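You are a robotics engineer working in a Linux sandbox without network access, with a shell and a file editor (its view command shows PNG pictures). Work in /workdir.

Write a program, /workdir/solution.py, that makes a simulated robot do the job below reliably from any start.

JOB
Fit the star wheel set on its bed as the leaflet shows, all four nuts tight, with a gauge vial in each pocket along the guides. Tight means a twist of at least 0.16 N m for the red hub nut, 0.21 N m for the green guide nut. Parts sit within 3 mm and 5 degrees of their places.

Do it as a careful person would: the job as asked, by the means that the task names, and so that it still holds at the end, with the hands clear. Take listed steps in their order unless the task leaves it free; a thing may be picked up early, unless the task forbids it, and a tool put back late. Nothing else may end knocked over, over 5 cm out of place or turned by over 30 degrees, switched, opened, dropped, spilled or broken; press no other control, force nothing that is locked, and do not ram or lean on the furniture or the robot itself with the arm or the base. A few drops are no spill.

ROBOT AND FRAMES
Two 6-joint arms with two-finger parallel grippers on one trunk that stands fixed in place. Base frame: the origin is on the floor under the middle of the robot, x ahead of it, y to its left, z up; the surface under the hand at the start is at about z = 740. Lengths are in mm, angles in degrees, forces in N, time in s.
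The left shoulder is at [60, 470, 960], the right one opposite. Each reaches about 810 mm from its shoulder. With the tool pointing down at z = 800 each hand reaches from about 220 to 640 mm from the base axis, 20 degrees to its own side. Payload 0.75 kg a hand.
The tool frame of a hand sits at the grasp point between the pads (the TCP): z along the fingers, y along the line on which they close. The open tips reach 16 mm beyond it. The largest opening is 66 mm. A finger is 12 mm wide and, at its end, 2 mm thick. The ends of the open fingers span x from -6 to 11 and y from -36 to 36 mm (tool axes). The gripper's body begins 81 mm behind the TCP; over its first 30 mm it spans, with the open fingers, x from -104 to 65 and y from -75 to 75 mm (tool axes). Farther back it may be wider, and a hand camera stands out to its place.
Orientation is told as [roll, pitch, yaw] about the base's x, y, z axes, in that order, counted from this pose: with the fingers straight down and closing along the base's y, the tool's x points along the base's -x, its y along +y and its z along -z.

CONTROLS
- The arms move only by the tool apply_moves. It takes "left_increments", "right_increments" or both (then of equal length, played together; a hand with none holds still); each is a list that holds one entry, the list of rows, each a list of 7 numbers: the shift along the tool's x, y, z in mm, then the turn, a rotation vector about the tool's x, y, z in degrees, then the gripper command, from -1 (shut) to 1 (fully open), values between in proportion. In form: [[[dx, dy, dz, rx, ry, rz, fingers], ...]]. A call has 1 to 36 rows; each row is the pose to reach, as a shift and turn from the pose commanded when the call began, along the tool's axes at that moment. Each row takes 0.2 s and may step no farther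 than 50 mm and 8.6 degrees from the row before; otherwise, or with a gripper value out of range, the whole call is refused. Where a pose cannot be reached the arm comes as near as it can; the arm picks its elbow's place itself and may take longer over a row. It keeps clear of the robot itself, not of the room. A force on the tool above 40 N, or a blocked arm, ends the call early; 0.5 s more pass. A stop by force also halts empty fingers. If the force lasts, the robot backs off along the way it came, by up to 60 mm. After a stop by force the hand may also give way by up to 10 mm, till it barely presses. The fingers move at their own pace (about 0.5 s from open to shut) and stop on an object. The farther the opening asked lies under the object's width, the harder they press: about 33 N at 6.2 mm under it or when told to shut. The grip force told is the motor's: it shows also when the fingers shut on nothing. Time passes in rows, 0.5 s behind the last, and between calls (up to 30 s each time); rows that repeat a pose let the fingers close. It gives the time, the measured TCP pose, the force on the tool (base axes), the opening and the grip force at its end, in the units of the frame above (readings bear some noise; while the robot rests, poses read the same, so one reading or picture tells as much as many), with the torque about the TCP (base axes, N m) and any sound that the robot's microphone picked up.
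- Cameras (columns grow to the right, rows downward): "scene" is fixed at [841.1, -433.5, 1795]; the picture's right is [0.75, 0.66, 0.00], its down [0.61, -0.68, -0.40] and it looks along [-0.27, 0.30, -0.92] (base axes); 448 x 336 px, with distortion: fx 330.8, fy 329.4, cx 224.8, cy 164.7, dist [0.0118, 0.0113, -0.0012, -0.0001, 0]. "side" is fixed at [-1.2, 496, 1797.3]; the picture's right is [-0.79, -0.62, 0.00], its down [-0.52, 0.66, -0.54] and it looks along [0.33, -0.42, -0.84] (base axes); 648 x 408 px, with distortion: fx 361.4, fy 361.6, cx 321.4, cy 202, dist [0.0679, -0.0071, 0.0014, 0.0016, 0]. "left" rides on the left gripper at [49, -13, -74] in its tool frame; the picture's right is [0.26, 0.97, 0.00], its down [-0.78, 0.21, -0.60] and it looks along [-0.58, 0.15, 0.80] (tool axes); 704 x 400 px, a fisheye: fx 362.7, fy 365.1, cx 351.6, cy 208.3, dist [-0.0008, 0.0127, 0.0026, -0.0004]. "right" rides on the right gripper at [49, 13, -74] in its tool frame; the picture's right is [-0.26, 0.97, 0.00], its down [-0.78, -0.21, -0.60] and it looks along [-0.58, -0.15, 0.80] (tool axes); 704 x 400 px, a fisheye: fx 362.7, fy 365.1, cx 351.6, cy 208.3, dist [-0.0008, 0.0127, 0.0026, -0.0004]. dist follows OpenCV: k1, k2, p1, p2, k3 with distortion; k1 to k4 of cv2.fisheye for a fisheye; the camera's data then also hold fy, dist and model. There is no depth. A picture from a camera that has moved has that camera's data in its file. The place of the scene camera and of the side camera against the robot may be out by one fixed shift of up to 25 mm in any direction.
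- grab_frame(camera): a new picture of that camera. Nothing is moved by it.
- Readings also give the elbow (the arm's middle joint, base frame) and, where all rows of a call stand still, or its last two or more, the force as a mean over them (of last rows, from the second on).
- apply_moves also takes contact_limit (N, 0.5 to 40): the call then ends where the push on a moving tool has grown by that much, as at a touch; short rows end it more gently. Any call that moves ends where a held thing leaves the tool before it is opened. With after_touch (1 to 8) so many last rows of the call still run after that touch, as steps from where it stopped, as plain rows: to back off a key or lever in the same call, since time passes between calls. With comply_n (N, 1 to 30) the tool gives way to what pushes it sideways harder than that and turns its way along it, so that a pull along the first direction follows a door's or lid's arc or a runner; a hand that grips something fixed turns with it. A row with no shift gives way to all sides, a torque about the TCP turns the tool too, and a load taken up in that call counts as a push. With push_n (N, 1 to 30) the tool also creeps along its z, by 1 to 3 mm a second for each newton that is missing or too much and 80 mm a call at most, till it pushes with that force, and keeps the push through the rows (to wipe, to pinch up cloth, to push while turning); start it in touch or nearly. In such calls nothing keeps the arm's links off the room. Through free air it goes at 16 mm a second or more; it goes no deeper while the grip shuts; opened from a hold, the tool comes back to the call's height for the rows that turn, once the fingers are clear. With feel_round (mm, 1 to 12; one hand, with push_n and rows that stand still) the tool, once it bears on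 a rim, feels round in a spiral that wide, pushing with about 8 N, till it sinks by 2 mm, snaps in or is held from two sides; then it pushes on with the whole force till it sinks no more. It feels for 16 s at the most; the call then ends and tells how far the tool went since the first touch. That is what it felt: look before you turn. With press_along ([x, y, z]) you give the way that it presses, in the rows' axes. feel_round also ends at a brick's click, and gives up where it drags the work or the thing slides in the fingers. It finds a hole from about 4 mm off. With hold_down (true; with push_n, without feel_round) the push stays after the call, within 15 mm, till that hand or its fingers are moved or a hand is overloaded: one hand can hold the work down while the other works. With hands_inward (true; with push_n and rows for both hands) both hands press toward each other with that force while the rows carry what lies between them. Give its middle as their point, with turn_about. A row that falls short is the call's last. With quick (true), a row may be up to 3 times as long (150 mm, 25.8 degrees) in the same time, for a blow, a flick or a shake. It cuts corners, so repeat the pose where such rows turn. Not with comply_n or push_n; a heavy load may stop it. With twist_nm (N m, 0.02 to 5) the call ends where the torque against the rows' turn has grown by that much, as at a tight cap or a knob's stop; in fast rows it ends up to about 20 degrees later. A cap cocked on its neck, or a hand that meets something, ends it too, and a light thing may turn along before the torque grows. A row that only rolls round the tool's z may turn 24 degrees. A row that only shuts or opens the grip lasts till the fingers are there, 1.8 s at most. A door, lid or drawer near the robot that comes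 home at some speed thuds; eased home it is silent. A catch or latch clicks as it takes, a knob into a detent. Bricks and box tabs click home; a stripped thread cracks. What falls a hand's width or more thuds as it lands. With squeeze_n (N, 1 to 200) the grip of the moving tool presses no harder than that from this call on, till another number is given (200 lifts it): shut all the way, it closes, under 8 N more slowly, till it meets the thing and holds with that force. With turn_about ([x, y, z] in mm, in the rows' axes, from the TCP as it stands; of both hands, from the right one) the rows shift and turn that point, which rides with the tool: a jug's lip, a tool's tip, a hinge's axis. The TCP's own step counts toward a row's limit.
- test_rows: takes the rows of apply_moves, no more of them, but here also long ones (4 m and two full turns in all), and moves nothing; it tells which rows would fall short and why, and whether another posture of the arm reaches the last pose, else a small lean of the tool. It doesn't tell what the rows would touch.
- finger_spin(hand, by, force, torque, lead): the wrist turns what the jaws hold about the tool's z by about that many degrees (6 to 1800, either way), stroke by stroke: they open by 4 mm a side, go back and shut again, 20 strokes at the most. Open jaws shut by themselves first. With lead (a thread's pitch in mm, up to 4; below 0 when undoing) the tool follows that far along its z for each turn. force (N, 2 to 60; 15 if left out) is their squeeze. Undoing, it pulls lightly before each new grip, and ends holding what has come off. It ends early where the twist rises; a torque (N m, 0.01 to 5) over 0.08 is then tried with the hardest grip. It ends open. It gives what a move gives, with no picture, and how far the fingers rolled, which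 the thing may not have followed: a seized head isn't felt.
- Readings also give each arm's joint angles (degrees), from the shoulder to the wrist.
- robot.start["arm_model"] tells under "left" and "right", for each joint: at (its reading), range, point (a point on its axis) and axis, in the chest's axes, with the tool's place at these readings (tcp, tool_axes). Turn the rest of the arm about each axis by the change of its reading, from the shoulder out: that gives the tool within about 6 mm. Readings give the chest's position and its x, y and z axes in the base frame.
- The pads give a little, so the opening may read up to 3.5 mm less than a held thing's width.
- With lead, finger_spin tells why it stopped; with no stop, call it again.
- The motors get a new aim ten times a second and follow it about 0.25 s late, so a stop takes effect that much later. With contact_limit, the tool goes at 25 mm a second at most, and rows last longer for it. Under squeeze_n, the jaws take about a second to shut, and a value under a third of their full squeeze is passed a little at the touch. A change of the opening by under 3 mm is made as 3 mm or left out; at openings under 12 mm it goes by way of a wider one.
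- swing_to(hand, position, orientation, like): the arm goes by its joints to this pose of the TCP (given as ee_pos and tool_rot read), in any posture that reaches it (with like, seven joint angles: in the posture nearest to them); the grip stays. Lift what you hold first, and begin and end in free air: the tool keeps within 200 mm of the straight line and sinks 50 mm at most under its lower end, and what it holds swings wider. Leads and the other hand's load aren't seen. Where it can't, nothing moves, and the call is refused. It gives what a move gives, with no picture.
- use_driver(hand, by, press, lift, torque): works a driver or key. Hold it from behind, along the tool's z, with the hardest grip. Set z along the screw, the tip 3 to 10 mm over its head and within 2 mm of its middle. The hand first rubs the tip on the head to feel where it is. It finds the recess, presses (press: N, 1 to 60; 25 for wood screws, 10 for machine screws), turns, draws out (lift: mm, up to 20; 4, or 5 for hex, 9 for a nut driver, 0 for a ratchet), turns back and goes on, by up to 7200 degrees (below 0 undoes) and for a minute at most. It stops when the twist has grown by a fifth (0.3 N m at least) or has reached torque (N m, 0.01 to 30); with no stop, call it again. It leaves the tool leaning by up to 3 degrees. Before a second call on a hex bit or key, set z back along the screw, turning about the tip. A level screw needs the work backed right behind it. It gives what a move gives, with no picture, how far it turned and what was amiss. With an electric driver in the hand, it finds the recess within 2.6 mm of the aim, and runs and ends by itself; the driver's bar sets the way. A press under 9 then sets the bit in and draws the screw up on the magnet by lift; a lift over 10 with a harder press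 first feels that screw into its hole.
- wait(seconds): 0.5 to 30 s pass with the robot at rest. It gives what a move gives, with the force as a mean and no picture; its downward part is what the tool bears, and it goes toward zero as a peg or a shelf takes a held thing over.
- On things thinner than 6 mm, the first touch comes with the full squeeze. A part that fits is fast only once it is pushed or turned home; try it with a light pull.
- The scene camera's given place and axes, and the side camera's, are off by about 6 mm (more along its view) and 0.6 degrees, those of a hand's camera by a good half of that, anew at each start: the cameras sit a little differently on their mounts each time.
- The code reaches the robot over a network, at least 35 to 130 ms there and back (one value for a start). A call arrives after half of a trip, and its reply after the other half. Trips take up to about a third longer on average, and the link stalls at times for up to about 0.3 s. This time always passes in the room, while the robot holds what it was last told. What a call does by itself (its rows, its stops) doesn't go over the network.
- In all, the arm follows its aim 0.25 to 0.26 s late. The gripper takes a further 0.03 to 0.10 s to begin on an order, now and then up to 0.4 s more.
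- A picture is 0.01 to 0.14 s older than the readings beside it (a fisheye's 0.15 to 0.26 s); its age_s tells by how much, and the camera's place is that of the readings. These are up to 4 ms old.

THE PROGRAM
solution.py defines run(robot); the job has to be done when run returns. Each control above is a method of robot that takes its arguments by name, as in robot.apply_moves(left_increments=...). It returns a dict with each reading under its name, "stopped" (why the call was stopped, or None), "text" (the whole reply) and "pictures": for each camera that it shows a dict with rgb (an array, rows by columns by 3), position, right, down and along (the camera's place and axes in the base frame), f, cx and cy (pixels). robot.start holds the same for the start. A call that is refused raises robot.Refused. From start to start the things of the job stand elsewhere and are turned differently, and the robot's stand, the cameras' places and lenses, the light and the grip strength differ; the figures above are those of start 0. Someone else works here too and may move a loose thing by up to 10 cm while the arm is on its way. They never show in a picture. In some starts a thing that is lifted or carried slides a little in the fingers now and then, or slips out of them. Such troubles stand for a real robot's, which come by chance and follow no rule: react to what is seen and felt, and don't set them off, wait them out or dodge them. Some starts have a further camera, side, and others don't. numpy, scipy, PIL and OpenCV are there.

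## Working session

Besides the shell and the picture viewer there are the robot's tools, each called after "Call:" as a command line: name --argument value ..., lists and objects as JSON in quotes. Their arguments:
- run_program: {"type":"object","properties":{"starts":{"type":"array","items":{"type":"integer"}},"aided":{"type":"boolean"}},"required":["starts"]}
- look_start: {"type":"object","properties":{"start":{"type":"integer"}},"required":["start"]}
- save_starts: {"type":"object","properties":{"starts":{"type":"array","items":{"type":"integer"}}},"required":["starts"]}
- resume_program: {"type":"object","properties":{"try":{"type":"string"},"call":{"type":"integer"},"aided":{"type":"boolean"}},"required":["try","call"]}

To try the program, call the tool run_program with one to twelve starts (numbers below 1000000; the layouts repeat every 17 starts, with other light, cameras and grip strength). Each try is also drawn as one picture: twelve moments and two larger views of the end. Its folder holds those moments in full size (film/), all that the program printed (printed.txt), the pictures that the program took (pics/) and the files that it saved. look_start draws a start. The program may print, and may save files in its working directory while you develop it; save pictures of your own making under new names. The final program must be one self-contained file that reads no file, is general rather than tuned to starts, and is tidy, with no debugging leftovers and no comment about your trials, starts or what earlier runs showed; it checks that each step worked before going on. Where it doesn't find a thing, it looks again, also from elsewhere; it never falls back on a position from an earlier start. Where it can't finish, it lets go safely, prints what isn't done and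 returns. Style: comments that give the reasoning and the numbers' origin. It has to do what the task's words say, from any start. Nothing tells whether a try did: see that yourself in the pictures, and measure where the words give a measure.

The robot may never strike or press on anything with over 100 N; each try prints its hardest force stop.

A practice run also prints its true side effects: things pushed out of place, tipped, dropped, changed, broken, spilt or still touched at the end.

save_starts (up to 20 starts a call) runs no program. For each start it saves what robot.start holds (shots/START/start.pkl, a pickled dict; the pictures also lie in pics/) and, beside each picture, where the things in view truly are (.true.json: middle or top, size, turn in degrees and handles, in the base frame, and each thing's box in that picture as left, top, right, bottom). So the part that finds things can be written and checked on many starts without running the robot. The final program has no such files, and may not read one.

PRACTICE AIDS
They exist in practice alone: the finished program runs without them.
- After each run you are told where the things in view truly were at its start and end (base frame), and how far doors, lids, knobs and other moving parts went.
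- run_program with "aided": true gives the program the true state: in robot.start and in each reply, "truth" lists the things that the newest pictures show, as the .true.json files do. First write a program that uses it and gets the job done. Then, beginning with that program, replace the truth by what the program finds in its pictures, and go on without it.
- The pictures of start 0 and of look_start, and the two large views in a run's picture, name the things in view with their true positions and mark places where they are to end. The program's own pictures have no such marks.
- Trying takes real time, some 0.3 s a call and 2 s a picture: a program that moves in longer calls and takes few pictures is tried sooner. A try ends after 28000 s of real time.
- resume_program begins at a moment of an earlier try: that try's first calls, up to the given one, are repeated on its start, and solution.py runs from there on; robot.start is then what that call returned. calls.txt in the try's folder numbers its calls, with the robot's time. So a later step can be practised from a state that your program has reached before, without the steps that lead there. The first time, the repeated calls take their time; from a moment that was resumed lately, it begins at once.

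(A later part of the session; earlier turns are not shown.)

Call:
run_program --starts '[136,137,138,140,142,143,144,145,146,148,151,152]' --aided true

```text
start 136: the program ran to its end; ended at 2330 s after 1378 calls; force stops 0; side effects: none; picture: runs/054_start136/film.png
truly, at the start (base frame, mm): shaft collar middle [287.0, -154.0, 746.0], turned 94.0 degrees; star wheel middle [683.0, -195.0, 751.0], turned -70.0 degrees; curved guide middle [414.0, 450.0, 745.0], turned -73.0 degrees; star wheel middle [649.0, -406.0, 751.0], turned 135.0 degrees; curved guide middle [684.0, 322.0, 745.0], turned -122.0 degrees; post spacer middle [333.0, -308.0, 746.0], turned -112.0 degrees; post spacer middle [429.0, -203.0, 746.0], turned -170.0 degrees; post spacer middle [556.0, -228.0, 746.0], turned -33.0 degrees; gauge vial middle [427.0, 144.0, 771.0], turned 156.0 degrees; gauge vial middle [460.0, 27.0, 771.0], turned 142.0 degrees; gauge vial middle [404.0, -92.0, 771.0], turned -32.0 degrees; gauge vial middle [460.0, -133.0, 771.0], turned 108.0 degrees; red hub nut middle [516.0, -287.0, 753.0], turned -178.0 degrees; green guide nut middle [465.0, 196.0, 753.0], turned -85.0 degrees; green guide nut middle [503.0, 301.0, 753.0], turned 154.0 degrees; green guide nut middle [407.0, 260.0, 753.0], turned 110.0 degrees
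truly, at the end (base frame, mm): shaft collar middle [613.0, 30.0, 758.0], turned 147.0 degrees; star wheel middle [614.0, 30.0, 775.0], turned -91.0 degrees; curved guide middle [656.0, 29.0, 791.0], turned -90.0 degrees; star wheel middle [614.0, 30.0, 797.0], turned 179.0 degrees; curved guide middle [656.0, 29.0, 769.0], turned -90.0 degrees; post spacer middle [614.0, -57.0, 780.0], turned -6.0 degrees; post spacer middle [614.0, 117.0, 780.0], turned -115.0 degrees; post spacer middle [702.0, 30.0, 780.0], turned 37.0 degrees; gauge vial middle [666.0, 7.0, 783.0], turned 169.0 degrees; gauge vial middle [636.0, -24.0, 783.0], turned 149.0 degrees; gauge vial middle [636.0, 82.0, 783.0], turned -8.0 degrees; gauge vial middle [667.0, 51.0, 783.0], turned 101.0 degrees; red hub nut middle [614.0, 30.0, 821.0], turned -147.0 degrees; green guide nut middle [614.0, 117.0, 809.0], turned -117.0 degrees; green guide nut middle [702.0, 30.0, 809.0], turned 123.0 degrees; green guide nut middle [614.0, -58.0, 809.0], turned 112.0 degrees

start 137: the program ran to its end; ended at 2717 s after 1605 calls; force stops 0; side effects: none; picture: runs/054_start137/film.png
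truly, at the start (base frame, mm): shaft collar middle [330.0, -290.0, 746.0], turned 137.0 degrees; star wheel middle [684.0, -182.0, 751.0], turned -77.0 degrees; curved guide middle [564.0, 340.0, 745.0], turned -103.0 degrees; star wheel middle [659.0, -345.0, 751.0], turned 87.0 degrees; curved guide middle [720.0, 317.0, 745.0], turned -89.0 degrees; post spacer middle [465.0, -166.0, 746.0], turned -22.0 degrees; post spacer middle [396.0, -176.0, 746.0], turned -40.0 degrees; post spacer middle [531.0, -227.0, 746.0], turned -9.0 degrees; gauge vial middle [443.0, 139.0, 771.0], turned -119.0 degrees; gauge vial middle [528.0, -161.0, 771.0], turned -26.0 degrees; gauge vial middle [459.0, -94.0, 771.0], turned 80.0 degrees; gauge vial middle [404.0, -380.0, 771.0], turned -99.0 degrees; red hub nut middle [466.0, 20.0, 753.0], turned 56.0 degrees; green guide nut middle [325.0, 211.0, 753.0], turned -92.0 degrees; green guide nut middle [356.0, -52.0, 753.0], turned -117.0 degrees; green guide nut middle [372.0, 361.0, 753.0], turned 166.0 degrees
truly, at the end (base frame, mm): shaft collar middle [614.0, 30.0, 758.0], turned -98.0 degrees; star wheel middle [614.0, 30.0, 775.0], turned -90.0 degrees; curved guide middle [656.0, 29.0, 791.0], turned -90.0 degrees; star wheel middle [614.0, 30.0, 797.0], turned 180.0 degrees; curved guide middle [656.0, 29.0, 769.0], turned -90.0 degrees; post spacer middle [614.0, -57.0, 780.0], turned -52.0 degrees; post spacer middle [702.0, 30.0, 780.0], turned -16.0 degrees; post spacer middle [614.0, 117.0, 780.0], turned 50.0 degrees; gauge vial middle [667.0, 8.0, 783.0], turned -92.0 degrees; gauge vial middle [637.0, 83.0, 783.0], turned 9.0 degrees; gauge vial middle [667.0, 51.0, 783.0], turned 75.0 degrees; gauge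 vial middle [636.0, -23.0, 783.0], turned -178.0 degrees; red hub nut middle [614.0, 30.0, 821.0], turned 84.0 degrees; green guide nut middle [614.0, 117.0, 809.0], turned 173.0 degrees; green guide nut middle [702.0, 30.0, 809.0], turned -125.0 degrees; green guide nut middle [614.0, -58.0, 809.0], turned -20.0 degrees
n858 the green nut is not where it was
n1494 the vial at 67.5 degrees sticks 5 mm above its seat
n1502 the vial at 67.5 degrees sticks 3 mm above its seat

start 138: the program ran to its end; ended at 3659 s after 2280 calls; force stops 3, the hardest at 40 N; side effects: none; picture: runs/054_start138/film.png
truly, at the start (base frame, mm): shaft collar middle [372.0, -394.0, 746.0], turned 147.0 degrees; star wheel middle [701.0, -208.0, 751.0], turned -75.0 degrees; curved guide middle [572.0, 274.0, 745.0], turned -92.0 degrees; star wheel middle [672.0, -354.0, 751.0], turned -141.0 degrees; curved guide middle [725.0, 305.0, 745.0], turned -89.0 degrees; post spacer middle [560.0, -148.0, 746.0], turned -178.0 degrees; post spacer middle [474.0, -159.0, 746.0], turned 88.0 degrees; post spacer middle [514.0, -270.0, 746.0], turned 13.0 degrees; gauge vial middle [520.0, -207.0, 771.0], turned -124.0 degrees; gauge vial middle [353.0, 273.0, 771.0], turned 54.0 degrees; gauge vial middle [387.0, -216.0, 771.0], turned -93.0 degrees; gauge vial middle [516.0, -435.0, 771.0], turned 109.0 degrees; red hub nut middle [382.0, 87.0, 753.0], turned -94.0 degrees; green guide nut middle [405.0, 445.0, 753.0], turned -54.0 degrees; green guide nut middle [468.0, 64.0, 753.0], turned -7.0 degrees; green guide nut middle [349.0, 193.0, 753.0], turned -72.0 degrees
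truly, at the end (base frame, mm): shaft collar middle [614.0, 30.0, 758.0], turned -133.0 degrees; star wheel middle [614.0, 30.0, 797.0], turned -91.0 degrees; curved guide middle [655.0, 31.0, 791.0], turned -90.0 degrees; star wheel middle [614.0, 30.0, 775.0], turned -91.0 degrees; curved guide middle [657.0, 29.0, 769.0], turned -90.0 degrees; post spacer middle [614.0, -57.0, 780.0], turned 171.0 degrees; post spacer middle [702.0, 30.0, 780.0], turned 146.0 degrees; post spacer middle [614.0, 117.0, 780.0], turned 73.0 degrees; gauge vial middle [638.0, 83.0, 783.0], turned -85.0 degrees; gauge vial middle [669.0, 50.0, 783.0], turned 136.0 degrees; gauge vial middle [667.0, 6.0, 783.0], turned -45.0 degrees; gauge vial middle [636.0, -24.0, 783.0], turned -136.0 degrees; red hub nut middle [614.0, 30.0, 821.0], turned -39.0 degrees; green guide nut middle [614.0, -58.0, 809.0], turned 118.0 degrees; green guide nut middle [702.0, 30.0, 809.0], turned 2.0 degrees; green guide nut middle [614.0, 117.0, 809.0], turned -60.0 degrees
n362 the middle spacer does not go on
n472 the left arm has fallen short
n591 the middle spacer does not go on
n832 the upper guide has shifted in the fingers
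n1038 the middle green nut does not go on
n1163 the middle green nut does not go on
n1174 the left arm cannot go there: it found no way there; nothing moved
n1402 the left arm was stopped: stopped in row 10 (left hand): the force on the tool passed its limit at 40 N (the readings are from after the stop); the commanded pose is now the measured one
n1429 the left arm was stopped: stopped in row 10 (left hand): the force on the tool passed its limit at 40 N (the readings are from after the stop); the commanded pose is now the measured one
n1443 the left arm was stopped: stopped in row 9 (left hand): the force on the tool passed its limit at 40 N (the readings are from after the stop); the commanded pose is now the measured one
n2111 the vial at 67.5 degrees sticks 4 mm above its seat
n2164 the vial at -67.5 degrees has shifted in the fingers
n2218 the vial at -67.5 degrees has shifted in the fingers

start 140: the program ran to its end; ended at 2614 s after 1520 calls; force stops 2, the hardest at 53 N; side effects: none; picture: runs/054_start140/film.png
truly, at the start (base frame, mm): shaft collar middle [458.0, 223.0, 746.0], turned 94.0 degrees; star wheel middle [701.0, -238.0, 751.0], turned -97.0 degrees; curved guide middle [519.0, 360.0, 745.0], turned -9.0 degrees; star wheel middle [584.0, -287.0, 751.0], turned -133.0 degrees; curved guide middle [713.0, 311.0, 745.0], turned -93.0 degrees; post spacer middle [447.0, -41.0, 746.0], turned 74.0 degrees; post spacer middle [392.0, -329.0, 746.0], turned 3.0 degrees; post spacer middle [455.0, -324.0, 746.0], turned 127.0 degrees; gauge vial middle [611.0, 198.0, 771.0], turned 125.0 degrees; gauge vial middle [392.0, -190.0, 771.0], turned -29.0 degrees; gauge vial middle [506.0, -145.0, 771.0], turned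 -77.0 degrees; gauge vial middle [478.0, -90.0, 771.0], turned 117.0 degrees; red hub nut middle [358.0, 28.0, 753.0], turned -173.0 degrees; green guide nut middle [542.0, 227.0, 753.0], turned 21.0 degrees; green guide nut middle [334.0, 94.0, 753.0], turned 26.0 degrees; green guide nut middle [333.0, 293.0, 753.0], turned -80.0 degrees
truly, at the end (base frame, mm): shaft collar middle [614.0, 30.0, 758.0], turned 90.0 degrees; star wheel middle [614.0, 30.0, 797.0], turned -88.0 degrees; curved guide middle [657.0, 29.0, 791.0], turned -90.0 degrees; star wheel middle [614.0, 30.0, 775.0], turned -88.0 degrees; curved guide middle [657.0, 29.0, 769.0], turned -90.0 degrees; post spacer middle [701.0, 30.0, 780.0], turned 141.0 degrees; post spacer middle [614.0, 117.0, 780.0], turned 40.0 degrees; post spacer middle [614.0, -58.0, 780.0], turned 61.0 degrees; gauge vial middle [634.0, 84.0, 783.0], turned 126.0 degrees; gauge vial middle [669.0, 9.0, 783.0], turned 30.0 degrees; gauge vial middle [639.0, -23.0, 783.0], turned -167.0 degrees; gauge vial middle [667.0, 55.0, 783.0], turned 136.0 degrees; red hub nut middle [614.0, 30.0, 821.0], turned -99.0 degrees; green guide nut middle [702.0, 30.0, 809.0], turned -5.0 degrees; green guide nut middle [614.0, 117.0, 809.0], turned -9.0 degrees; green guide nut middle [614.0, -58.0, 809.0], turned -78.0 degrees
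n668 the left arm was stopped: stopped in row 11 (left hand): the force on the tool passed its limit at 53 N (the readings are from after the stop); the commanded pose is now the measured one
n691 the left arm was stopped: stopped in row 10 (left hand): the force on the tool passed its limit at 50 N (the readings are from after the stop); the commanded pose is now the measured one

start 142: the program ran to its end; ended at 2597 s after 1506 calls; force stops 2, the hardest at 49 N; side effects: none; picture: runs/054_start142/film.png
truly, at the start (base frame, mm): shaft collar middle [370.0, -289.0, 746.0], turned -149.0 degrees; star wheel middle [693.0, -203.0, 751.0], turned -72.0 degrees; curved guide middle [586.0, 295.0, 745.0], turned -90.0 degrees; star wheel middle [637.0, -389.0, 751.0], turned -40.0 degrees; curved guide middle [708.0, 270.0, 745.0], turned -92.0 degrees; post spacer middle [516.0, -120.0, 746.0], turned 58.0 degrees; post spacer middle [351.0, -86.0, 746.0], turned 105.0 degrees; post spacer middle [576.0, -230.0, 746.0], turned 11.0 degrees; gauge vial middle [374.0, 326.0, 771.0], turned -131.0 degrees; gauge vial middle [537.0, -175.0, 771.0], turned -12.0 degrees; gauge vial middle [449.0, -28.0, 771.0], turned 39.0 degrees; gauge vial middle [373.0, 113.0, 771.0], turned -22.0 degrees; red hub nut middle [502.0, -270.0, 753.0], turned 71.0 degrees; green guide nut middle [393.0, 380.0, 753.0], turned 73.0 degrees; green guide nut middle [442.0, 286.0, 753.0], turned 28.0 degrees; green guide nut middle [426.0, 98.0, 753.0], turned 152.0 degrees
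truly, at the end (base frame, mm): shaft collar middle [613.0, 30.0, 758.0], turned -177.0 degrees; star wheel middle [614.0, 30.0, 797.0], turned -89.0 degrees; curved guide middle [656.0, 30.0, 791.0], turned -90.0 degrees; star wheel middle [614.0, 30.0, 775.0], turned 1.0 degrees; curved guide middle [656.0, 30.0, 769.0], turned -90.0 degrees; post spacer middle [614.0, 118.0, 780.0], turned 120.0 degrees; post spacer middle [702.0, 30.0, 780.0], turned 146.0 degrees; post spacer middle [614.0, -57.0, 780.0], turned 40.0 degrees; gauge vial middle [667.0, 9.0, 783.0], turned -91.0 degrees; gauge vial middle [637.0, -22.0, 783.0], turned -94.0 degrees; gauge vial middle [635.0, 84.0, 783.0], turned 53.0 degrees; gauge vial middle [668.0, 53.0, 783.0], turned -1.0 degrees; red hub nut middle [614.0, 30.0, 821.0], turned 99.0 degrees; green guide nut middle [614.0, -57.0, 809.0], turned -78.0 degrees; green guide nut middle [614.0, 118.0, 809.0], turned -66.0 degrees; green guide nut middle [701.0, 30.0, 809.0], turned 178.0 degrees
n243 the spacer is not where it was
n674 the left arm was stopped: stopped in row 11 (left hand): the force on the tool passed its limit at 48 N (the readings are from after the stop); the commanded pose is now the measured one
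n789 the left arm was stopped: stopped in row 9 (left hand): the force on the tool passed its limit at 49 N (the readings are from after the stop); the commanded pose is now the measured one

start 143: the program ran to its end; ended at 2696 s after 1614 calls; force stops 0; side effects: none; picture: runs/054_start143/film.png
truly, at the start (base frame, mm): shaft collar middle [338.0, 1.0, 746.0], turned 160.0 degrees; star wheel middle [715.0, -194.0, 751.0], turned -81.0 degrees; curved guide middle [526.0, 341.0, 745.0], turned 99.0 degrees; star wheel middle [649.0, -383.0, 751.0], turned -4.0 degrees; curved guide middle [723.0, 291.0, 745.0], turned -97.0 degrees; post spacer middle [498.0, -422.0, 746.0], turned 154.0 degrees; post spacer middle [615.0, -116.0, 746.0], turned 81.0 degrees; post spacer middle [478.0, -348.0, 746.0], turned 173.0 degrees; gauge vial middle [451.0, 43.0, 771.0], turned 79.0 degrees; gauge vial middle [426.0, -14.0, 771.0], turned 176.0 degrees; gauge vial middle [457.0, 119.0, 771.0], turned -49.0 degrees; gauge vial middle [553.0, -265.0, 771.0], turned -168.0 degrees; red hub nut middle [521.0, -172.0, 753.0], turned -59.0 degrees; green guide nut middle [382.0, 103.0, 753.0], turned 92.0 degrees; green guide nut middle [291.0, 157.0, 753.0], turned 118.0 degrees; green guide nut middle [392.0, 247.0, 753.0], turned 95.0 degrees
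truly, at the end (base frame, mm): shaft collar middle [613.0, 30.0, 758.0], turned -102.0 degrees; star wheel middle [614.0, 30.0, 797.0], turned -90.0 degrees; curved guide middle [656.0, 30.0, 791.0], turned -90.0 degrees; star wheel middle [614.0, 30.0, 775.0], turned 90.0 degrees; curved guide middle [656.0, 30.0, 769.0], turned -90.0 degrees; post spacer middle [701.0, 30.0, 780.0], turned -122.0 degrees; post spacer middle [614.0, -57.0, 780.0], turned 82.0 degrees; post spacer middle [614.0, 118.0, 780.0], turned -119.0 degrees; gauge vial middle [636.0, 84.0, 783.0], turned 93.0 degrees; gauge vial middle [667.0, 53.0, 783.0], turned -112.0 degrees; gauge vial middle [636.0, -22.0, 783.0], turned -72.0 degrees; gauge vial middle [668.0, 8.0, 783.0], turned -145.0 degrees; red hub nut middle [614.0, 30.0, 821.0], turned -18.0 degrees; green guide nut middle [701.0, 30.0, 809.0], turned 121.0 degrees; green guide nut middle [614.0, -58.0, 809.0], turned -3.0 degrees; green guide nut middle [614.0, 117.0, 809.0], turned 106.0 degrees
n452 no hand gets a guide there

start 144: the program ran to its end; ended at 2434 s after 1361 calls; force stops 1, the hardest at 55 N; side effects: none; picture: runs/054_start144/film.png
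truly, at the start (base frame, mm): shaft collar middle [487.0, -115.0, 746.0], turned -147.0 degrees; star wheel middle [708.0, -193.0, 751.0], turned -79.0 degrees; curved guide middle [514.0, 280.0, 745.0], turned -96.0 degrees; star wheel middle [718.0, -418.0, 751.0], turned -104.0 degrees; curved guide middle [682.0, 293.0, 745.0], turned -88.0 degrees; post spacer middle [395.0, -309.0, 746.0], turned 157.0 degrees; post spacer middle [636.0, -309.0, 746.0], turned -123.0 degrees; post spacer middle [416.0, -264.0, 746.0], turned 9.0 degrees; gauge vial middle [350.0, 146.0, 771.0], turned -66.0 degrees; gauge vial middle [361.0, -173.0, 771.0], turned -160.0 degrees; gauge vial middle [415.0, 128.0, 771.0], turned -60.0 degrees; gauge vial middle [563.0, -230.0, 771.0], turned 8.0 degrees; red hub nut middle [340.0, -364.0, 753.0], turned -178.0 degrees; green guide nut middle [523.0, 500.0, 753.0], turned -34.0 degrees; green guide nut middle [398.0, 43.0, 753.0], turned -121.0 degrees; green guide nut middle [317.0, 271.0, 753.0], turned 131.0 degrees
truly, at the end (base frame, mm): star wheel middle [614.0, 30.0, 797.0], turned -91.0 degrees; curved guide middle [656.0, 30.0, 791.0], turned -90.0 degrees; star wheel middle [614.0, 30.0, 775.0], turned -91.0 degrees; curved guide middle [657.0, 30.0, 769.0], turned -90.0 degrees; post spacer middle [614.0, -57.0, 780.0], turned -93.0 degrees; post spacer middle [614.0, 117.0, 780.0], turned 54.0 degrees; gauge vial middle [637.0, 83.0, 783.0], turned -80.0 degrees; gauge vial middle [667.0, 51.0, 783.0], turned -124.0 degrees; gauge vial middle [667.0, 7.0, 783.0], turned -31.0 degrees; gauge vial middle [636.0, -24.0, 783.0], turned 110.0 degrees; red hub nut middle [614.0, 30.0, 821.0], turned 102.0 degrees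; green guide nut middle [701.0, 30.0, 809.0], turned -123.0 degrees; green guide nut middle [614.0, 117.0, 809.0], turned -121.0 degrees; green guide nut middle [614.0, -58.0, 809.0], turned -134.0 degrees
n628 the left arm was stopped: stopped in row 14 (left hand): the force on the tool passed its limit at 55 N (the readings are from after the stop); the commanded pose is now the measured one

start 145: the program ran to its end; ended at 2430 s after 1486 calls; force stops 0; side effects: none; picture: runs/054_start145/film.png
truly, at the start (base frame, mm): shaft collar middle [451.0, -139.0, 746.0], turned 90.0 degrees; star wheel middle [686.0, -202.0, 751.0], turned -77.0 degrees; curved guide middle [568.0, 315.0, 745.0], turned -92.0 degrees; star wheel middle [633.0, -384.0, 751.0], turned 155.0 degrees; curved guide middle [714.0, 288.0, 745.0], turned -87.0 degrees; post spacer middle [512.0, -145.0, 746.0], turned 150.0 degrees; post spacer middle [361.0, -297.0, 746.0], turned -31.0 degrees; post spacer middle [487.0, -265.0, 746.0], turned -116.0 degrees; gauge vial middle [318.0, 255.0, 771.0], turned -126.0 degrees; gauge vial middle [567.0, -164.0, 771.0], turned 177.0 degrees; gauge vial middle [467.0, -3.0, 771.0], turned -28.0 degrees; gauge vial middle [324.0, -206.0, 771.0], turned 92.0 degrees; red hub nut middle [476.0, -206.0, 753.0], turned -22.0 degrees; green guide nut middle [399.0, 98.0, 753.0], turned 41.0 degrees; green guide nut middle [330.0, 159.0, 753.0], turned -63.0 degrees; green guide nut middle [423.0, 199.0, 753.0], turned 62.0 degrees
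truly, at the end (base frame, mm): shaft collar middle [613.0, 31.0, 758.0], turned 98.0 degrees; star wheel middle [614.0, 30.0, 797.0], turned -90.0 degrees; curved guide middle [656.0, 29.0, 791.0], turned -90.0 degrees; star wheel middle [614.0, 30.0, 775.0], turned 180.0 degrees; curved guide middle [657.0, 29.0, 769.0], turned -90.0 degrees; post spacer middle [614.0, 118.0, 780.0], turned -158.0 degrees; post spacer middle [614.0, -58.0, 780.0], turned -119.0 degrees; gauge vial middle [637.0, 83.0, 783.0], turned -38.0 degrees; gauge vial middle [636.0, -24.0, 783.0], turned 108.0 degrees; gauge vial middle [668.0, 6.0, 783.0], turned 45.0 degrees; gauge vial middle [669.0, 51.0, 783.0], turned 135.0 degrees; red hub nut middle [614.0, 30.0, 821.0], turned -18.0 degrees; green guide nut middle [702.0, 30.0, 809.0], turned 100.0 degrees; green guide nut middle [614.0, -58.0, 809.0], turned -120.0 degrees; green guide nut middle [614.0, 117.0, 809.0], turned 48.0 degrees
n90 the collar is not where it was
n1410 the vial at 67.5 degrees sticks 4 mm above its seat

start 146: the program ran to its end; ended at 2758 s after 1633 calls; force stops 8, the hardest at 64 N; side effects: none; picture: runs/054_start146/film.png
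truly, at the start (base frame, mm): shaft collar middle [484.0, -145.0, 746.0], turned -6.0 degrees; star wheel middle [650.0, -207.0, 751.0], turned -84.0 degrees; curved guide middle [582.0, 288.0, 745.0], turned -92.0 degrees; star wheel middle [406.0, -378.0, 751.0], turned 158.0 degrees; curved guide middle [713.0, 285.0, 745.0], turned -87.0 degrees; post spacer middle [496.0, -266.0, 746.0], turned -164.0 degrees; post spacer middle [383.0, -209.0, 746.0], turned 123.0 degrees; post spacer middle [536.0, -169.0, 746.0], turned 171.0 degrees; gauge vial middle [579.0, 507.0, 771.0], turned -30.0 degrees; gauge vial middle [386.0, 63.0, 771.0], turned -42.0 degrees; gauge vial middle [420.0, -44.0, 771.0], turned -151.0 degrees; gauge vial middle [341.0, -74.0, 771.0], turned 58.0 degrees; red hub nut middle [415.0, -145.0, 753.0], turned 130.0 degrees; green guide nut middle [483.0, 252.0, 753.0], turned -129.0 degrees; green guide nut middle [423.0, 294.0, 753.0], turned 108.0 degrees; green guide nut middle [477.0, 114.0, 753.0], turned -109.0 degrees
truly, at the end (base frame, mm): shaft collar middle [613.0, 31.0, 758.0], turned -44.0 degrees; star wheel middle [614.0, 30.0, 775.0], turned -90.0 degrees; curved guide middle [657.0, 30.0, 791.0], turned -90.0 degrees; star wheel middle [614.0, 30.0, 797.0], turned -90.0 degrees; curved guide middle [656.0, 30.0, 769.0], turned -90.0 degrees; post spacer middle [701.0, 30.0, 780.0], turned -88.0 degrees; post spacer middle [614.0, -57.0, 780.0], turned 104.0 degrees; post spacer middle [614.0, 118.0, 780.0], turned -131.0 degrees; gauge vial middle [666.0, 7.0, 783.0], turned -47.0 degrees; gauge vial middle [636.0, -23.0, 783.0], turned -76.0 degrees; gauge vial middle [668.0, 51.0, 783.0], turned -92.0 degrees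; gauge vial middle [637.0, 83.0, 783.0], turned 91.0 degrees; red hub nut middle [614.0, 30.0, 821.0], turned 102.0 degrees; green guide nut middle [614.0, 117.0, 809.0], turned 173.0 degrees; green guide nut middle [614.0, -58.0, 809.0], turned 98.0 degrees; green guide nut middle [701.0, 30.0, 809.0], turned -124.0 degrees
n543 the middle green nut has shifted in the fingers
n573 the middle green nut has shifted in the fingers
n722 the left arm was stopped: stopped in row 14 (left hand): the force on the tool passed its limit at 64 N (the readings are from after the stop); the commanded pose is now the measured one
n754 the left arm was stopped: stopped in row 15 (left hand): the force on the tool passed its limit at 60 N (the readings are from after the stop); the commanded pose is now the measured one
n801 the left arm was stopped: stopped in row 16 (left hand): the force on the tool passed its limit at 62 N (the readings are from after the stop); the commanded pose is now the measured one
n836 the left arm was stopped: stopped in row 5 (left hand): the force on the tool passed its limit at 58 N (the readings are from after the stop); the commanded pose is now the measured one
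n860 the left arm was stopped: stopped in row 14 (left hand): the force on the tool passed its limit at 57 N (the readings are from after the stop); the commanded pose is now the measured one
n872 the left arm was stopped: stopped in row 9 (left hand): the force on the tool passed its limit at 52 N (the readings are from after the stop); the commanded pose is now the measured one
n884 the left arm was stopped: stopped in row 11 (left hand): the force on the tool passed its limit at 54 N (the readings are from after the stop); the commanded pose is now the measured one
n934 the left arm was stopped: stopped in row 12 (left hand): the force on the tool passed its limit at 52 N (the readings are from after the stop); the commanded pose is now the measured one

start 148: the program ran to its end; ended at 2373 s after 1401 calls; force stops 6, the hardest at 53 N; side effects: none; picture: runs/054_start148/film.png
truly, at the start (base frame, mm): shaft collar middle [397.0, -308.0, 746.0], turned 38.0 degrees; star wheel middle [698.0, -206.0, 751.0], turned -83.0 degrees; curved guide middle [586.0, 295.0, 745.0], turned -90.0 degrees; star wheel middle [723.0, -396.0, 751.0], turned 2.0 degrees; curved guide middle [728.0, 319.0, 745.0], turned -90.0 degrees; post spacer middle [476.0, -22.0, 746.0], turned -148.0 degrees; post spacer middle [520.0, -430.0, 746.0], turned -166.0 degrees; post spacer middle [517.0, -260.0, 746.0], turned 122.0 degrees; gauge vial middle [388.0, 257.0, 771.0], turned 62.0 degrees; gauge vial middle [355.0, 135.0, 771.0], turned -115.0 degrees; gauge vial middle [467.0, 207.0, 771.0], turned -93.0 degrees; gauge vial middle [432.0, 112.0, 771.0], turned 28.0 degrees; red hub nut middle [589.0, -448.0, 753.0], turned 12.0 degrees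; green guide nut middle [424.0, 317.0, 753.0], turned -146.0 degrees; green guide nut middle [426.0, 43.0, 753.0], turned 147.0 degrees; green guide nut middle [327.0, 307.0, 753.0], turned 150.0 degrees
truly, at the end (base frame, mm): star wheel middle [614.0, 30.0, 775.0], turned -90.0 degrees; curved guide middle [656.0, 30.0, 791.0], turned -90.0 degrees; star wheel middle [614.0, 30.0, 797.0], turned -1.0 degrees; curved guide middle [657.0, 30.0, 769.0], turned -90.0 degrees; post spacer middle [615.0, 117.0, 780.0], turned -104.0 degrees; post spacer middle [615.0, -57.0, 780.0], turned 107.0 degrees; gauge vial middle [636.0, -22.0, 783.0], turned 81.0 degrees; gauge vial middle [667.0, 53.0, 783.0], turned -126.0 degrees; gauge vial middle [636.0, 84.0, 783.0], turned -113.0 degrees; gauge vial middle [667.0, 7.0, 783.0], turned 47.0 degrees; red hub nut middle [614.0, 30.0, 821.0], turned 43.0 degrees; green guide nut middle [701.0, 30.0, 809.0], turned -65.0 degrees; green guide nut middle [614.0, 117.0, 809.0], turned 112.0 degrees; green guide nut middle [614.0, -58.0, 809.0], turned -23.0 degrees
n648 the left arm was stopped: stopped in row 13 (left hand): the force on the tool passed its limit at 52 N (the readings are from after the stop); the commanded pose is now the measured one
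n660 the left arm was stopped: stopped in row 14 (left hand): the force on the tool passed its limit at 53 N (the readings are from after the stop); the commanded pose is now the measured one
n675 the left arm was stopped: stopped in row 16 (left hand): the force on the tool passed its limit at 53 N (the readings are from after the stop); the commanded pose is now the measured one
n687 the left arm was stopped: stopped in row 14 (left hand): the force on the tool passed its limit at 52 N (the readings are from after the stop); the commanded pose is now the measured one
n699 the left arm was stopped: stopped in row 14 (left hand): the force on the tool passed its limit at 53 N (the readings are from after the stop); the commanded pose is now the measured one
n711 the left arm was stopped: stopped in row 12 (left hand): the force on the tool passed its limit at 48 N (the readings are from after the stop); the commanded pose is now the measured one

start 151: the program ran to its end; ended at 2548 s after 1498 calls; force stops 0; side effects: none; picture: runs/054_start151/film.png
truly, at the start (base frame, mm): shaft collar middle [323.0, -42.0, 746.0], turned -135.0 degrees; star wheel middle [642.0, -176.0, 751.0], turned -58.0 degrees; curved guide middle [558.0, 291.0, 745.0], turned 92.0 degrees; star wheel middle [722.0, -395.0, 751.0], turned -92.0 degrees; curved guide middle [733.0, 325.0, 745.0], turned -89.0 degrees; post spacer middle [506.0, -277.0, 746.0], turned -152.0 degrees; post spacer middle [371.0, -226.0, 746.0], turned 115.0 degrees; post spacer middle [508.0, -234.0, 746.0], turned 54.0 degrees; gauge vial middle [427.0, 369.0, 771.0], turned 65.0 degrees; gauge vial middle [490.0, -113.0, 771.0], turned -103.0 degrees; gauge vial middle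 [486.0, -5.0, 771.0], turned 136.0 degrees; gauge vial middle [503.0, -184.0, 771.0], turned 31.0 degrees; red hub nut middle [358.0, -340.0, 753.0], turned 114.0 degrees; green guide nut middle [322.0, 88.0, 753.0], turned 141.0 degrees; green guide nut middle [407.0, 151.0, 753.0], turned 147.0 degrees; green guide nut middle [500.0, 431.0, 753.0], turned 67.0 degrees
truly, at the end (base frame, mm): shaft collar middle [613.0, 30.0, 758.0], turned -36.0 degrees; star wheel middle [614.0, 30.0, 797.0], turned 0.0 degrees; curved guide middle [656.0, 29.0, 791.0], turned -90.0 degrees; star wheel middle [614.0, 30.0, 775.0], turned -91.0 degrees; curved guide middle [657.0, 30.0, 769.0], turned -90.0 degrees; post spacer middle [701.0, 30.0, 780.0], turned -83.0 degrees; post spacer middle [614.0, 117.0, 780.0], turned 168.0 degrees; post spacer middle [614.0, -58.0, 780.0], turned 36.0 degrees; gauge vial middle [637.0, 83.0, 783.0], turned -21.0 degrees; gauge vial middle [668.0, 51.0, 783.0], turned -106.0 degrees; gauge vial middle [668.0, 6.0, 783.0], turned -146.0 degrees; gauge vial middle [636.0, -23.0, 783.0], turned 120.0 degrees; red hub nut middle [614.0, 30.0, 821.0], turned 42.0 degrees; green guide nut middle [614.0, -58.0, 809.0], turned 65.0 degrees; green guide nut middle [702.0, 30.0, 809.0], turned 116.0 degrees; green guide nut middle [614.0, 117.0, 809.0], turned -3.0 degrees
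n440 no hand gets a guide there

start 152: the program ran to its end; ended at 2450 s after 1477 calls; force stops 0; side effects: none; picture: runs/054_start152/film.png
truly, at the start (base frame, mm): shaft collar middle [339.0, -182.0, 746.0], turned -82.0 degrees; star wheel middle [676.0, -229.0, 751.0], turned -93.0 degrees; curved guide middle [574.0, 281.0, 745.0], turned -90.0 degrees; star wheel middle [637.0, -354.0, 751.0], turned -127.0 degrees; curved guide middle [717.0, 300.0, 745.0], turned -97.0 degrees; post spacer middle [492.0, -345.0, 746.0], turned -68.0 degrees; post spacer middle [508.0, -222.0, 746.0], turned -54.0 degrees; post spacer middle [436.0, -402.0, 746.0], turned -18.0 degrees; gauge vial middle [470.0, -90.0, 771.0], turned -156.0 degrees; gauge vial middle [474.0, 51.0, 771.0], turned 46.0 degrees; gauge vial middle [483.0, 170.0, 771.0], turned 167.0 degrees; gauge vial middle [395.0, 52.0, 771.0], turned 83.0 degrees; red hub nut middle [488.0, -156.0, 753.0], turned -64.0 degrees; green guide nut middle [486.0, 254.0, 753.0], turned -92.0 degrees; green guide nut middle [424.0, 353.0, 753.0], turned 56.0 degrees; green guide nut middle [372.0, 133.0, 753.0], turned 67.0 degrees
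truly, at the end (base frame, mm): star wheel middle [614.0, 30.0, 797.0], turned -89.0 degrees; curved guide middle [657.0, 29.0, 791.0], turned -90.0 degrees; star wheel middle [614.0, 30.0, 775.0], turned -90.0 degrees; curved guide middle [656.0, 30.0, 769.0], turned -90.0 degrees; post spacer middle [614.0, 117.0, 780.0], turned -4.0 degrees; post spacer middle [614.0, -57.0, 780.0], turned -22.0 degrees; gauge vial middle [668.0, 53.0, 783.0], turned -131.0 degrees; gauge vial middle [636.0, 83.0, 783.0], turned 58.0 degrees; gauge vial middle [668.0, 8.0, 783.0], turned 171.0 degrees; gauge vial middle [636.0, -24.0, 783.0], turned 77.0 degrees; red hub nut middle [614.0, 30.0, 821.0], turned -80.0 degrees; green guide nut middle [702.0, 30.0, 809.0], turned -125.0 degrees; green guide nut middle [614.0, -58.0, 809.0], turned 105.0 degrees; green guide nut middle [614.0, 117.0, 809.0], turned 57.0 degrees
```

```bash
cd /workdir; python /tmp/tw4.py 054 | sed -e 's/\(([-0-9]*,[0-9]*) \)\(([-0-9]*,[0-9]*) \)/\2/g' | cut -c1-900
```

```text
middle green
054/136 (1,56) (-7,53) T-17>-9:-21 (-4,53) T27>-10:-21 (-4,53) T26>-10:-22 (-4,53) T26>-11:-23 (-3,53) T25>-12:-23 = -23
054/137 (-2,61) (-1,62) T7>7:4 (-7,57) T-1>-9:-17 (-4,58) T-21>-14:-21 (-4,58) T-25>-15:-22 (-3,59) T-26>-17:-24 (-3,60) T-28>-20:-26 (-2,60) T30>-21:-26 (-2,61) T29>-22:-27 (-2,61) T29>-23:-27 (-2,61) (-2,61) T28>-23:-28 (-2,62) T-29>-27:-28 (-2,61) T28>-24:-29 (-2,61) T27>-25:-29 (-2,61) T28>-25:-29 (-2,61) T27>-25:-29 = -30
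054/138 (1,55) (-7,53) T-18>-10:-19 (-4,53) (-4,53) T27>-11:-20 (-3,53) !F (-3,53) (-4,53) !F (-3,53) !F = -21
054/140 (0,62) (-7,56) T-6>-10:-20 (-4,58) T-23>-15:-24 (-3,58) T-27>-16:-26 (-3,58) T-29>-17:-26 (-2,59) T-29>-18:-27 (-2,59) !F (-2,59) (-2,59) !F (-2,59) (-2,59) (-2,59) = -30
054/142 (-1,61) (-1,60) T6>5:-1 (-7,56) !F (0,61) (0,61) (-1,61) (0,62) (0,62) (0,62) (-1,60) (0,62) (-2,60) !F (-2,59) = -28
054/143 (-3,60) (-3,60) T2>3:-3 (-7,57) T-6>-9:-16 (-5,58) T-18>-13:-21 (-4,59) T-23>-16:-22 (-4,59) T-24>-15:-22 (-3,60) T-24>-18:-23 (-3,60) (-3,60) T-24>-19:-24 (-3,60) T-26>-20:-25 (-3,60) T-26>-19:-25 = -25
054/144 (1,57) (-7,53) !F (-2,55) (-2,54) (-2,55) (-2,54) = -28
054/145 (1,56) (-5,53) T-29>-18:-31 (-2,54) (-2,54) T22>-23:-38 (1,56) (1,56) T20>25:-47 (1,56) T10>26:-48 (1,56) T9>23:-49 = -49
054/146 (1,61) (-7,55) !F (1,60) (-7,54) !F (-2,57) (1,60) (-7,54) !F (1,60) (-7,54) !F (-7,55) (-4,56) !F (-2,57) !F (-2,58) !F (-2,57) (-2,57) (-2,57) (-2,57) !F = -31
054/148 (2,58) (-7,53) T-19>-12:-24 (-3,54) !F (-2,55) !F (-2,54) !F (-2,55) !F (-2,55) !F (-2,55) !F = -30
054/151 (1,59) (-7,54) T-12>-10:-21 (-4,55) T-30>-13:-23 (-3,56) T-29>-15:-25 (-3,56) T29>-16:-26 (-2,57) T30>-16:-26 (-2,57) T-30>-17:-27 (-2,57) T28>-18:-27 (-2,57) T29>-18:-27 (-2,57) T29>-18:-28 (-2,57) T28>-18:-28 (-2,57) T29>-19:-28 (-2,57) T28>-20:-29 = -29
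054/152 (1,59) (-7,54) T-16>-10:-20 (-4,55) T-28>-15:-25 (-3,55) T27>-16:-26 (-3,55) T26>-16:-26 (-2,56) T29>-17:-27 (-2,56) T27>-17:-27 (-2,56) T27>-17:-28 (-2,56) T26>-17:-28 (-2,56) T26>-19:-29 (-2,56) T25>-18:-29 (-2,56) T25>-19:-30 (-2,56) T24>-19:-30 = -30
left green
054/136 @-6 T3>13:-21 T10>-27:-23 T8>-28:-24 = -24
054/137 @-9 T3>6:-28 T8>25:-35 T4>26:-37 T2>26:-38 = -38
054/138 @-7 T2>9:-24 T8>-29:-26 T6>30:-27 = -27
054/140 @-6 T4>5:-29 T3>22:-34 T4>28:-35 T4>28:-36 = -36
054/142 @-7 T4>5:-30 T5>26:-33 T5>28:-34 T2>23:-37 = -37
054/143 @-7 T3>4:-30 T3>21:-36 T3>25:-38 T4>25:-40 T4>28:-40 T5>29:-41 = -41
054/144 @-7 T2>9:-25 T7>29:-27 T5>29:-28 = -28
054/145 @-7 T2>4:-29 T4>22:-34 T3>25:-36 T3>26:-37 = -37
054/146 @-8 T2>7:-28 T4>24:-32 T4>26:-33 T3>25:-35 = -35
054/148 @-7 T3>4:-29 T3>22:-34 T3>26:-35 T4>27:-36 = -36
054/151 @-6 T4>8:-27 T5>28:-29 T4>26:-31 = -31
054/152 @-9 T1>7:-28 T5>27:-30 T4>27:-31 = -31
right green
054/136 @-7 T7>14:-25 T1>26:-26 T3>27:-27 = -27
054/137 @-12 T4>4:-36 T4>28:-37 T3>27:-38 = -38
054/138 @-57 T-3>7:-72 T4>25:-76 T3>27:-77 T3>27:-78 T4>28:-79 = -79
054/140 @-7 T7>5:-33 T4>26:-35 T4>28:-36 = -36
054/142 @-6 T7>5:-32 T5>27:-34 T4>28:-35 = -35
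054/143 @-7 T4>7:-29 T3>19:-37 T4>26:-38 T4>27:-39 = -39
054/144 @-6 T4>7:-28 T4>28:-28 T4>29:-29 = -29
054/145 @-9 T3>6:-30 T4>21:-36 T3>24:-38 T2>26:-39 = -39
054/146 @-8 T3>4:-31 T3>25:-34 T3>27:-35 T5>29:-36 T4>28:-37 = -37
054/148 @-6 T7>5:-32 T3>24:-35 T4>28:-36 T2>23:-39 T4>27:-40 T4>27:-41 = -41
054/151 @-7 T5>9:-28 T4>26:-30 T3>27:-31 = -31
054/152 @-15 T3>12:-30 T2>26:-31 T4>27:-32 = -32
red
054/136 @0 T3>27:0 T3>27:0 = 0
054/137 @0 T3>27:0 T3>28:0 = 0
054/138 @0 T2>26:0 T3>27:0 = 0
054/140 @1 T2>26:0 T3>28:0 = 0
054/142 @0 T4>28:0 T5>29:0 = 0
054/143 @1 T4>28:0 T4>28:0 = 0
054/144 @8 T3>19:0 T3>27:0 T4>27:0 = 0
054/145 @0 T2>27:0 T3>28:0 = 0
054/146 @11 T3>16:0 T4>28:0 T4>27:0 = 0
054/148 @11 T4>17:0 T4>29:0 T3>26:0 = 0
054/151 @0 T5>28:0 T6>29:0 = 0
054/152 @0 T4>27:-1 T5>27:-1 = 0
```

```bash
cd /workdir && grep -h SOUND runs/054_start*/out.txt | sed 's/SOUND [0-9]* //' | sort | uniq -c; for s in 146 138; do echo == $s; awk '/SEATED.*middle green/{f=1} f&&/TIGHTENED/{print; exit} f' runs/054_start$s/out.txt | grep "EMB\|shut\|end \|sound\|STOP\|L1\|TIGHTENED" | sed -e 's/the force on.*limit at//' -e 's/(the readings.*//' -e 's/(left hand)//' | cut -c1-75 | paste -s -d' ' | sed -e 's/  */ /g' -e 's/ EMB/\nEMB/g'; done
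```

```text
== 146
 L1 n633 t878 (803.0, -93.0) h 7.6 ye 1 [-39.1 -0.3 40.9] L1 n715 t1068 (796.0, -95.0) h 0.3 ye -1 [-41.1 -1.4 40.6]
EMB [-7.2 -0.2 -0.6] a7 ph-8 y-95 w34.8 f-8 q69.5,23,20 shut [-7.8 -0.0 -0.7] a7 ph-13 y-100 w19.6 f-22 q69.5,23,21 STOP 722 stopped in row 14 : 64 N sound 0.0 L1 n728 t1089 (796.0, -74.0) h 0.3 ye 0 [-39.1 0.2 41.8]
EMB [0.9 0.0 1.4] a2 ph18 y-74 w34.1 f-7 q70.2,12,14 sound 0.5 L1 n738 t1106 (796.0, -87.0) h 0.4 ye -1 [-38.3 0.0 43.1]
EMB [1.1 0.3 1.4] a2 ph5 y-87 w34.8 f-9 q70.2,11,14 sound 0.5 L1 n748 t1123 (796.0, -99.0) h 0.4 ye 2 [-39.7 -0.6 42.5]
EMB [-7.8 0.2 -1.6] a9 ph-14 y-99 w35.0 f2 q69.8,29,22 STOP 754 stopped in row 15 : 60 N sound 0.0 L1 n760 t1143 (796.0, -67.0) h 0.4 ye -0 [-39.0 -0.9 41.7]
EMB [-2.0 -0.1 1.3] a4 ph24 y-67 w34.1 f-8 q70.3,13,19 sound 0.5 L1 n771 t1161 (796.0, -82.0) h 0.5 ye 0 [-39.0 0.0 42.7]
EMB [1.4 1.5 -0.5] a3 ph9 y-82 w34.1 f5 q70.0,18,10 sound 0.5 L1 n782 t1179 (796.0, -91.0) h 0.5 ye -1 [-39.2 0.6 42.8]
EMB [0.3 -0.8 0.9] a2 ph1 y-91 w34.3 f-7 q69.9,14,13 sound 0.5 L1 n792 t1196 (796.0, -100.0) h 0.5 ye -0 [-39.3 -0.8 42.3]
EMB [-6.9 -2.0 -1.1] a9 ph-15 y-100 w34.8 f-8 q70.0,30,21 STOP 801 stopped in row 16 : 62 N sound 0.0 L1 n807 t1219 (796.0, -72.0) h 0.5 ye -2 [-40.7 -0.3 42.6]
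EMB [0.6 -0.2 0.5] a2 ph20 y-72 w34.1 f-8 q70.2,13,14 sound 0.5 L1 n817 t1235 (796.0, -84.0) h 0.5 ye -0 [-40.9 -0.6 40.7]
EMB [1.6 -0.7 0.6] a2 ph8 y-84 w34.1 f-7 q70.4,13,14 sound 0.5 L1 n827 t1251 (796.0, -95.0) h 0.5 ye -0 [-39.9 -0.4 42.0]
EMB [-7.7 -0.3 -1.4] a9 ph-10 y-95 w34.3 f-6 q69.9,30,22 STOP 836 stopped in row 5 : 58 N sound 0 L1 n842 t1273 (796.0, -96.0) h 0.5 ye 0 [-40.3 -0.1 41.1]
EMB [-6.7 -0.1 -1.3] a7 ph-9 y-96 w33.9 f2 q69.1,29,18 sound 0.0 L1 n854 t1293 (796.0, -115.0) h 0.5 ye 2 [-40.6 -1.3 42.1]
EMB [-3.5 0.7 0.9] a5 ph-26 y-115 w34.8 f-5 q70.0,18,19 STOP 860 stopped in row 14 : 57 N sound 0.25 L1 n866 t1312 (796.0, -121.0) h 0.5 ye -1 [-39.8 -0.7 43.0]
EMB [-1.9 0.0 0.4] a3 ph30 y-121 w34.1 f-6 q70.3,13,18 STOP 872 stopped in row 9 : 52 N sound 0.0 L1 n878 t1329 (796.0, -121.0) h 0.5 ye -2 [-40.4 -0.3 40.8]
EMB [-1.7 -0.1 0.9] a2 ph-29 y-121 w34.8 f-9 q69.8,10,16 STOP 884 stopped in row 11 : 54 N sound 0.0 L1 n890 t1347 (796.0, -123.0) h 0.5 ye -0 [-39.9 0.2 42.1]
EMB [-1.9 -0.1 -0.5] a3 ph28 y-123 w34.8 f-10 q70.3,14,18 sound 0.25 L1 n904 t1368 (796.0, -123.0) h 0.5 ye -0 [-39.8 -0.7 42.3]
EMB [-2.4 0.1 0.3] a3 ph28 y-123 w34.8 f-8 q70.1,13,18 sound 0.25 L1 n915 t1387 (796.0, -124.0) h 0.5 ye 0 [-41.0 -1.1 41.8]
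EMB [-1.9 0.5 0.4] a4 ph27 y-124 w33.9 f-8 q70.3,13,18 sound 0.25 L1 n926 t1405 (796.0, -124.0) h 0.5 ye 0 [-39.4 0.1 42.2]
EMB [-1.8 -1.7 0.2] a4 ph26 y-124 w34.3 f-7 q70.4,13,18 STOP 934 stopped in row 12 : 52 N sound 0.25 L1 n940 t1426 (796.0, -124.0) h 0.5 ye -0 [-40.2 -0.7 41.4] TIGHTENED t1426 green nut short of stop -31
== 138
 L1 n1275 t1773 (803.0, 23.0) h 7.9 ye 2 [-38.5 -0.4 42.0] L1 n1357 t1978 (796.0, 18.0) h 0.3 ye 2 [-41.8 -1.7 40.4]
EMB [-6.7 -0.9 -1.2] a10 ph-18 y18 w34.9 f2 q68.5,30,20 shut [-6.7 1.2 -1.8] a11 ph-18 y18 w20.2 f-10 q68.5,31,20 end [-7.5 -1.9 -2.6] a-12 ph-10 y4 w19.1 f-25 q68.5,-39,20 sound 0.0 L1 n1368 t1999 (796.0, 4.0) h 0.3 ye -0 [-39.8 -1.2 41.5]
EMB [-2.5 -0.5 3.9] a11 ph27 y4 w34.2 f-5 q69.2,33,20 sound 0 L1 n1380 t2016 (796.0, 4.0) h 0.3 ye 2 [-39.9 1.0 41.9]
EMB [-4.5 -0.4 0.1] a11 ph27 y4 w34.2 f-10 q69.2,32,20 shut [-4.5 1.8 0.4] a12 ph27 y4 w22.7 f-14 q69.2,33,21 end [-6.8 -1.9 -1.2] a-11 ph-11 y3 w20.2 f-28 q69.1,-34,22 sound 0.25 L1 n1393 t2037 (796.0, 3.0) h 0.3 ye -1 [-40.4 -1.5 41.5]
EMB [-2.8 -1.0 -0.4] a12 ph26 y3 w34.2 f0 q69.5,38,19 shut [-2.3 1.7 -0.7] a12 ph25 y3 w24.5 f-9 q69.5,39,19 STOP 1402 stopped in row 10 : 40 N sound 0.25 L1 n1408 t2059 (796.0, 3.0) h 0.4 ye -1 [-39.3 -3.3 41.7]
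EMB [-3.2 -1.3 -0.2] a11 ph26 y3 w33.8 f-6 q69.4,37,19 sound 0.25 L1 n1421 t2082 (796.0, 2.0) h 0.4 ye 2 [-39.7 -0.5 41.6]
EMB [-4.0 -1.4 0.9] a11 ph25 y2 w34.6 f-7 q69.3,33,20 STOP 1429 stopped in row 10 : 40 N sound 0.25 L1 n1435 t2103 (796.0, 2.0) h 0.4 ye -1 [-40.1 -1.4 41.9]
EMB [-3.6 -1.1 1.3] a12 ph25 y2 w34.6 f-11 q69.3,37,20 STOP 1443 stopped in row 9 : 40 N sound 0.25 L1 n1449 t2123 (796.0, 2.0) h 0.4 ye 0 [-39.8 -1.7 42.6] TIGHTENED t2123 green nut short of stop -21
```

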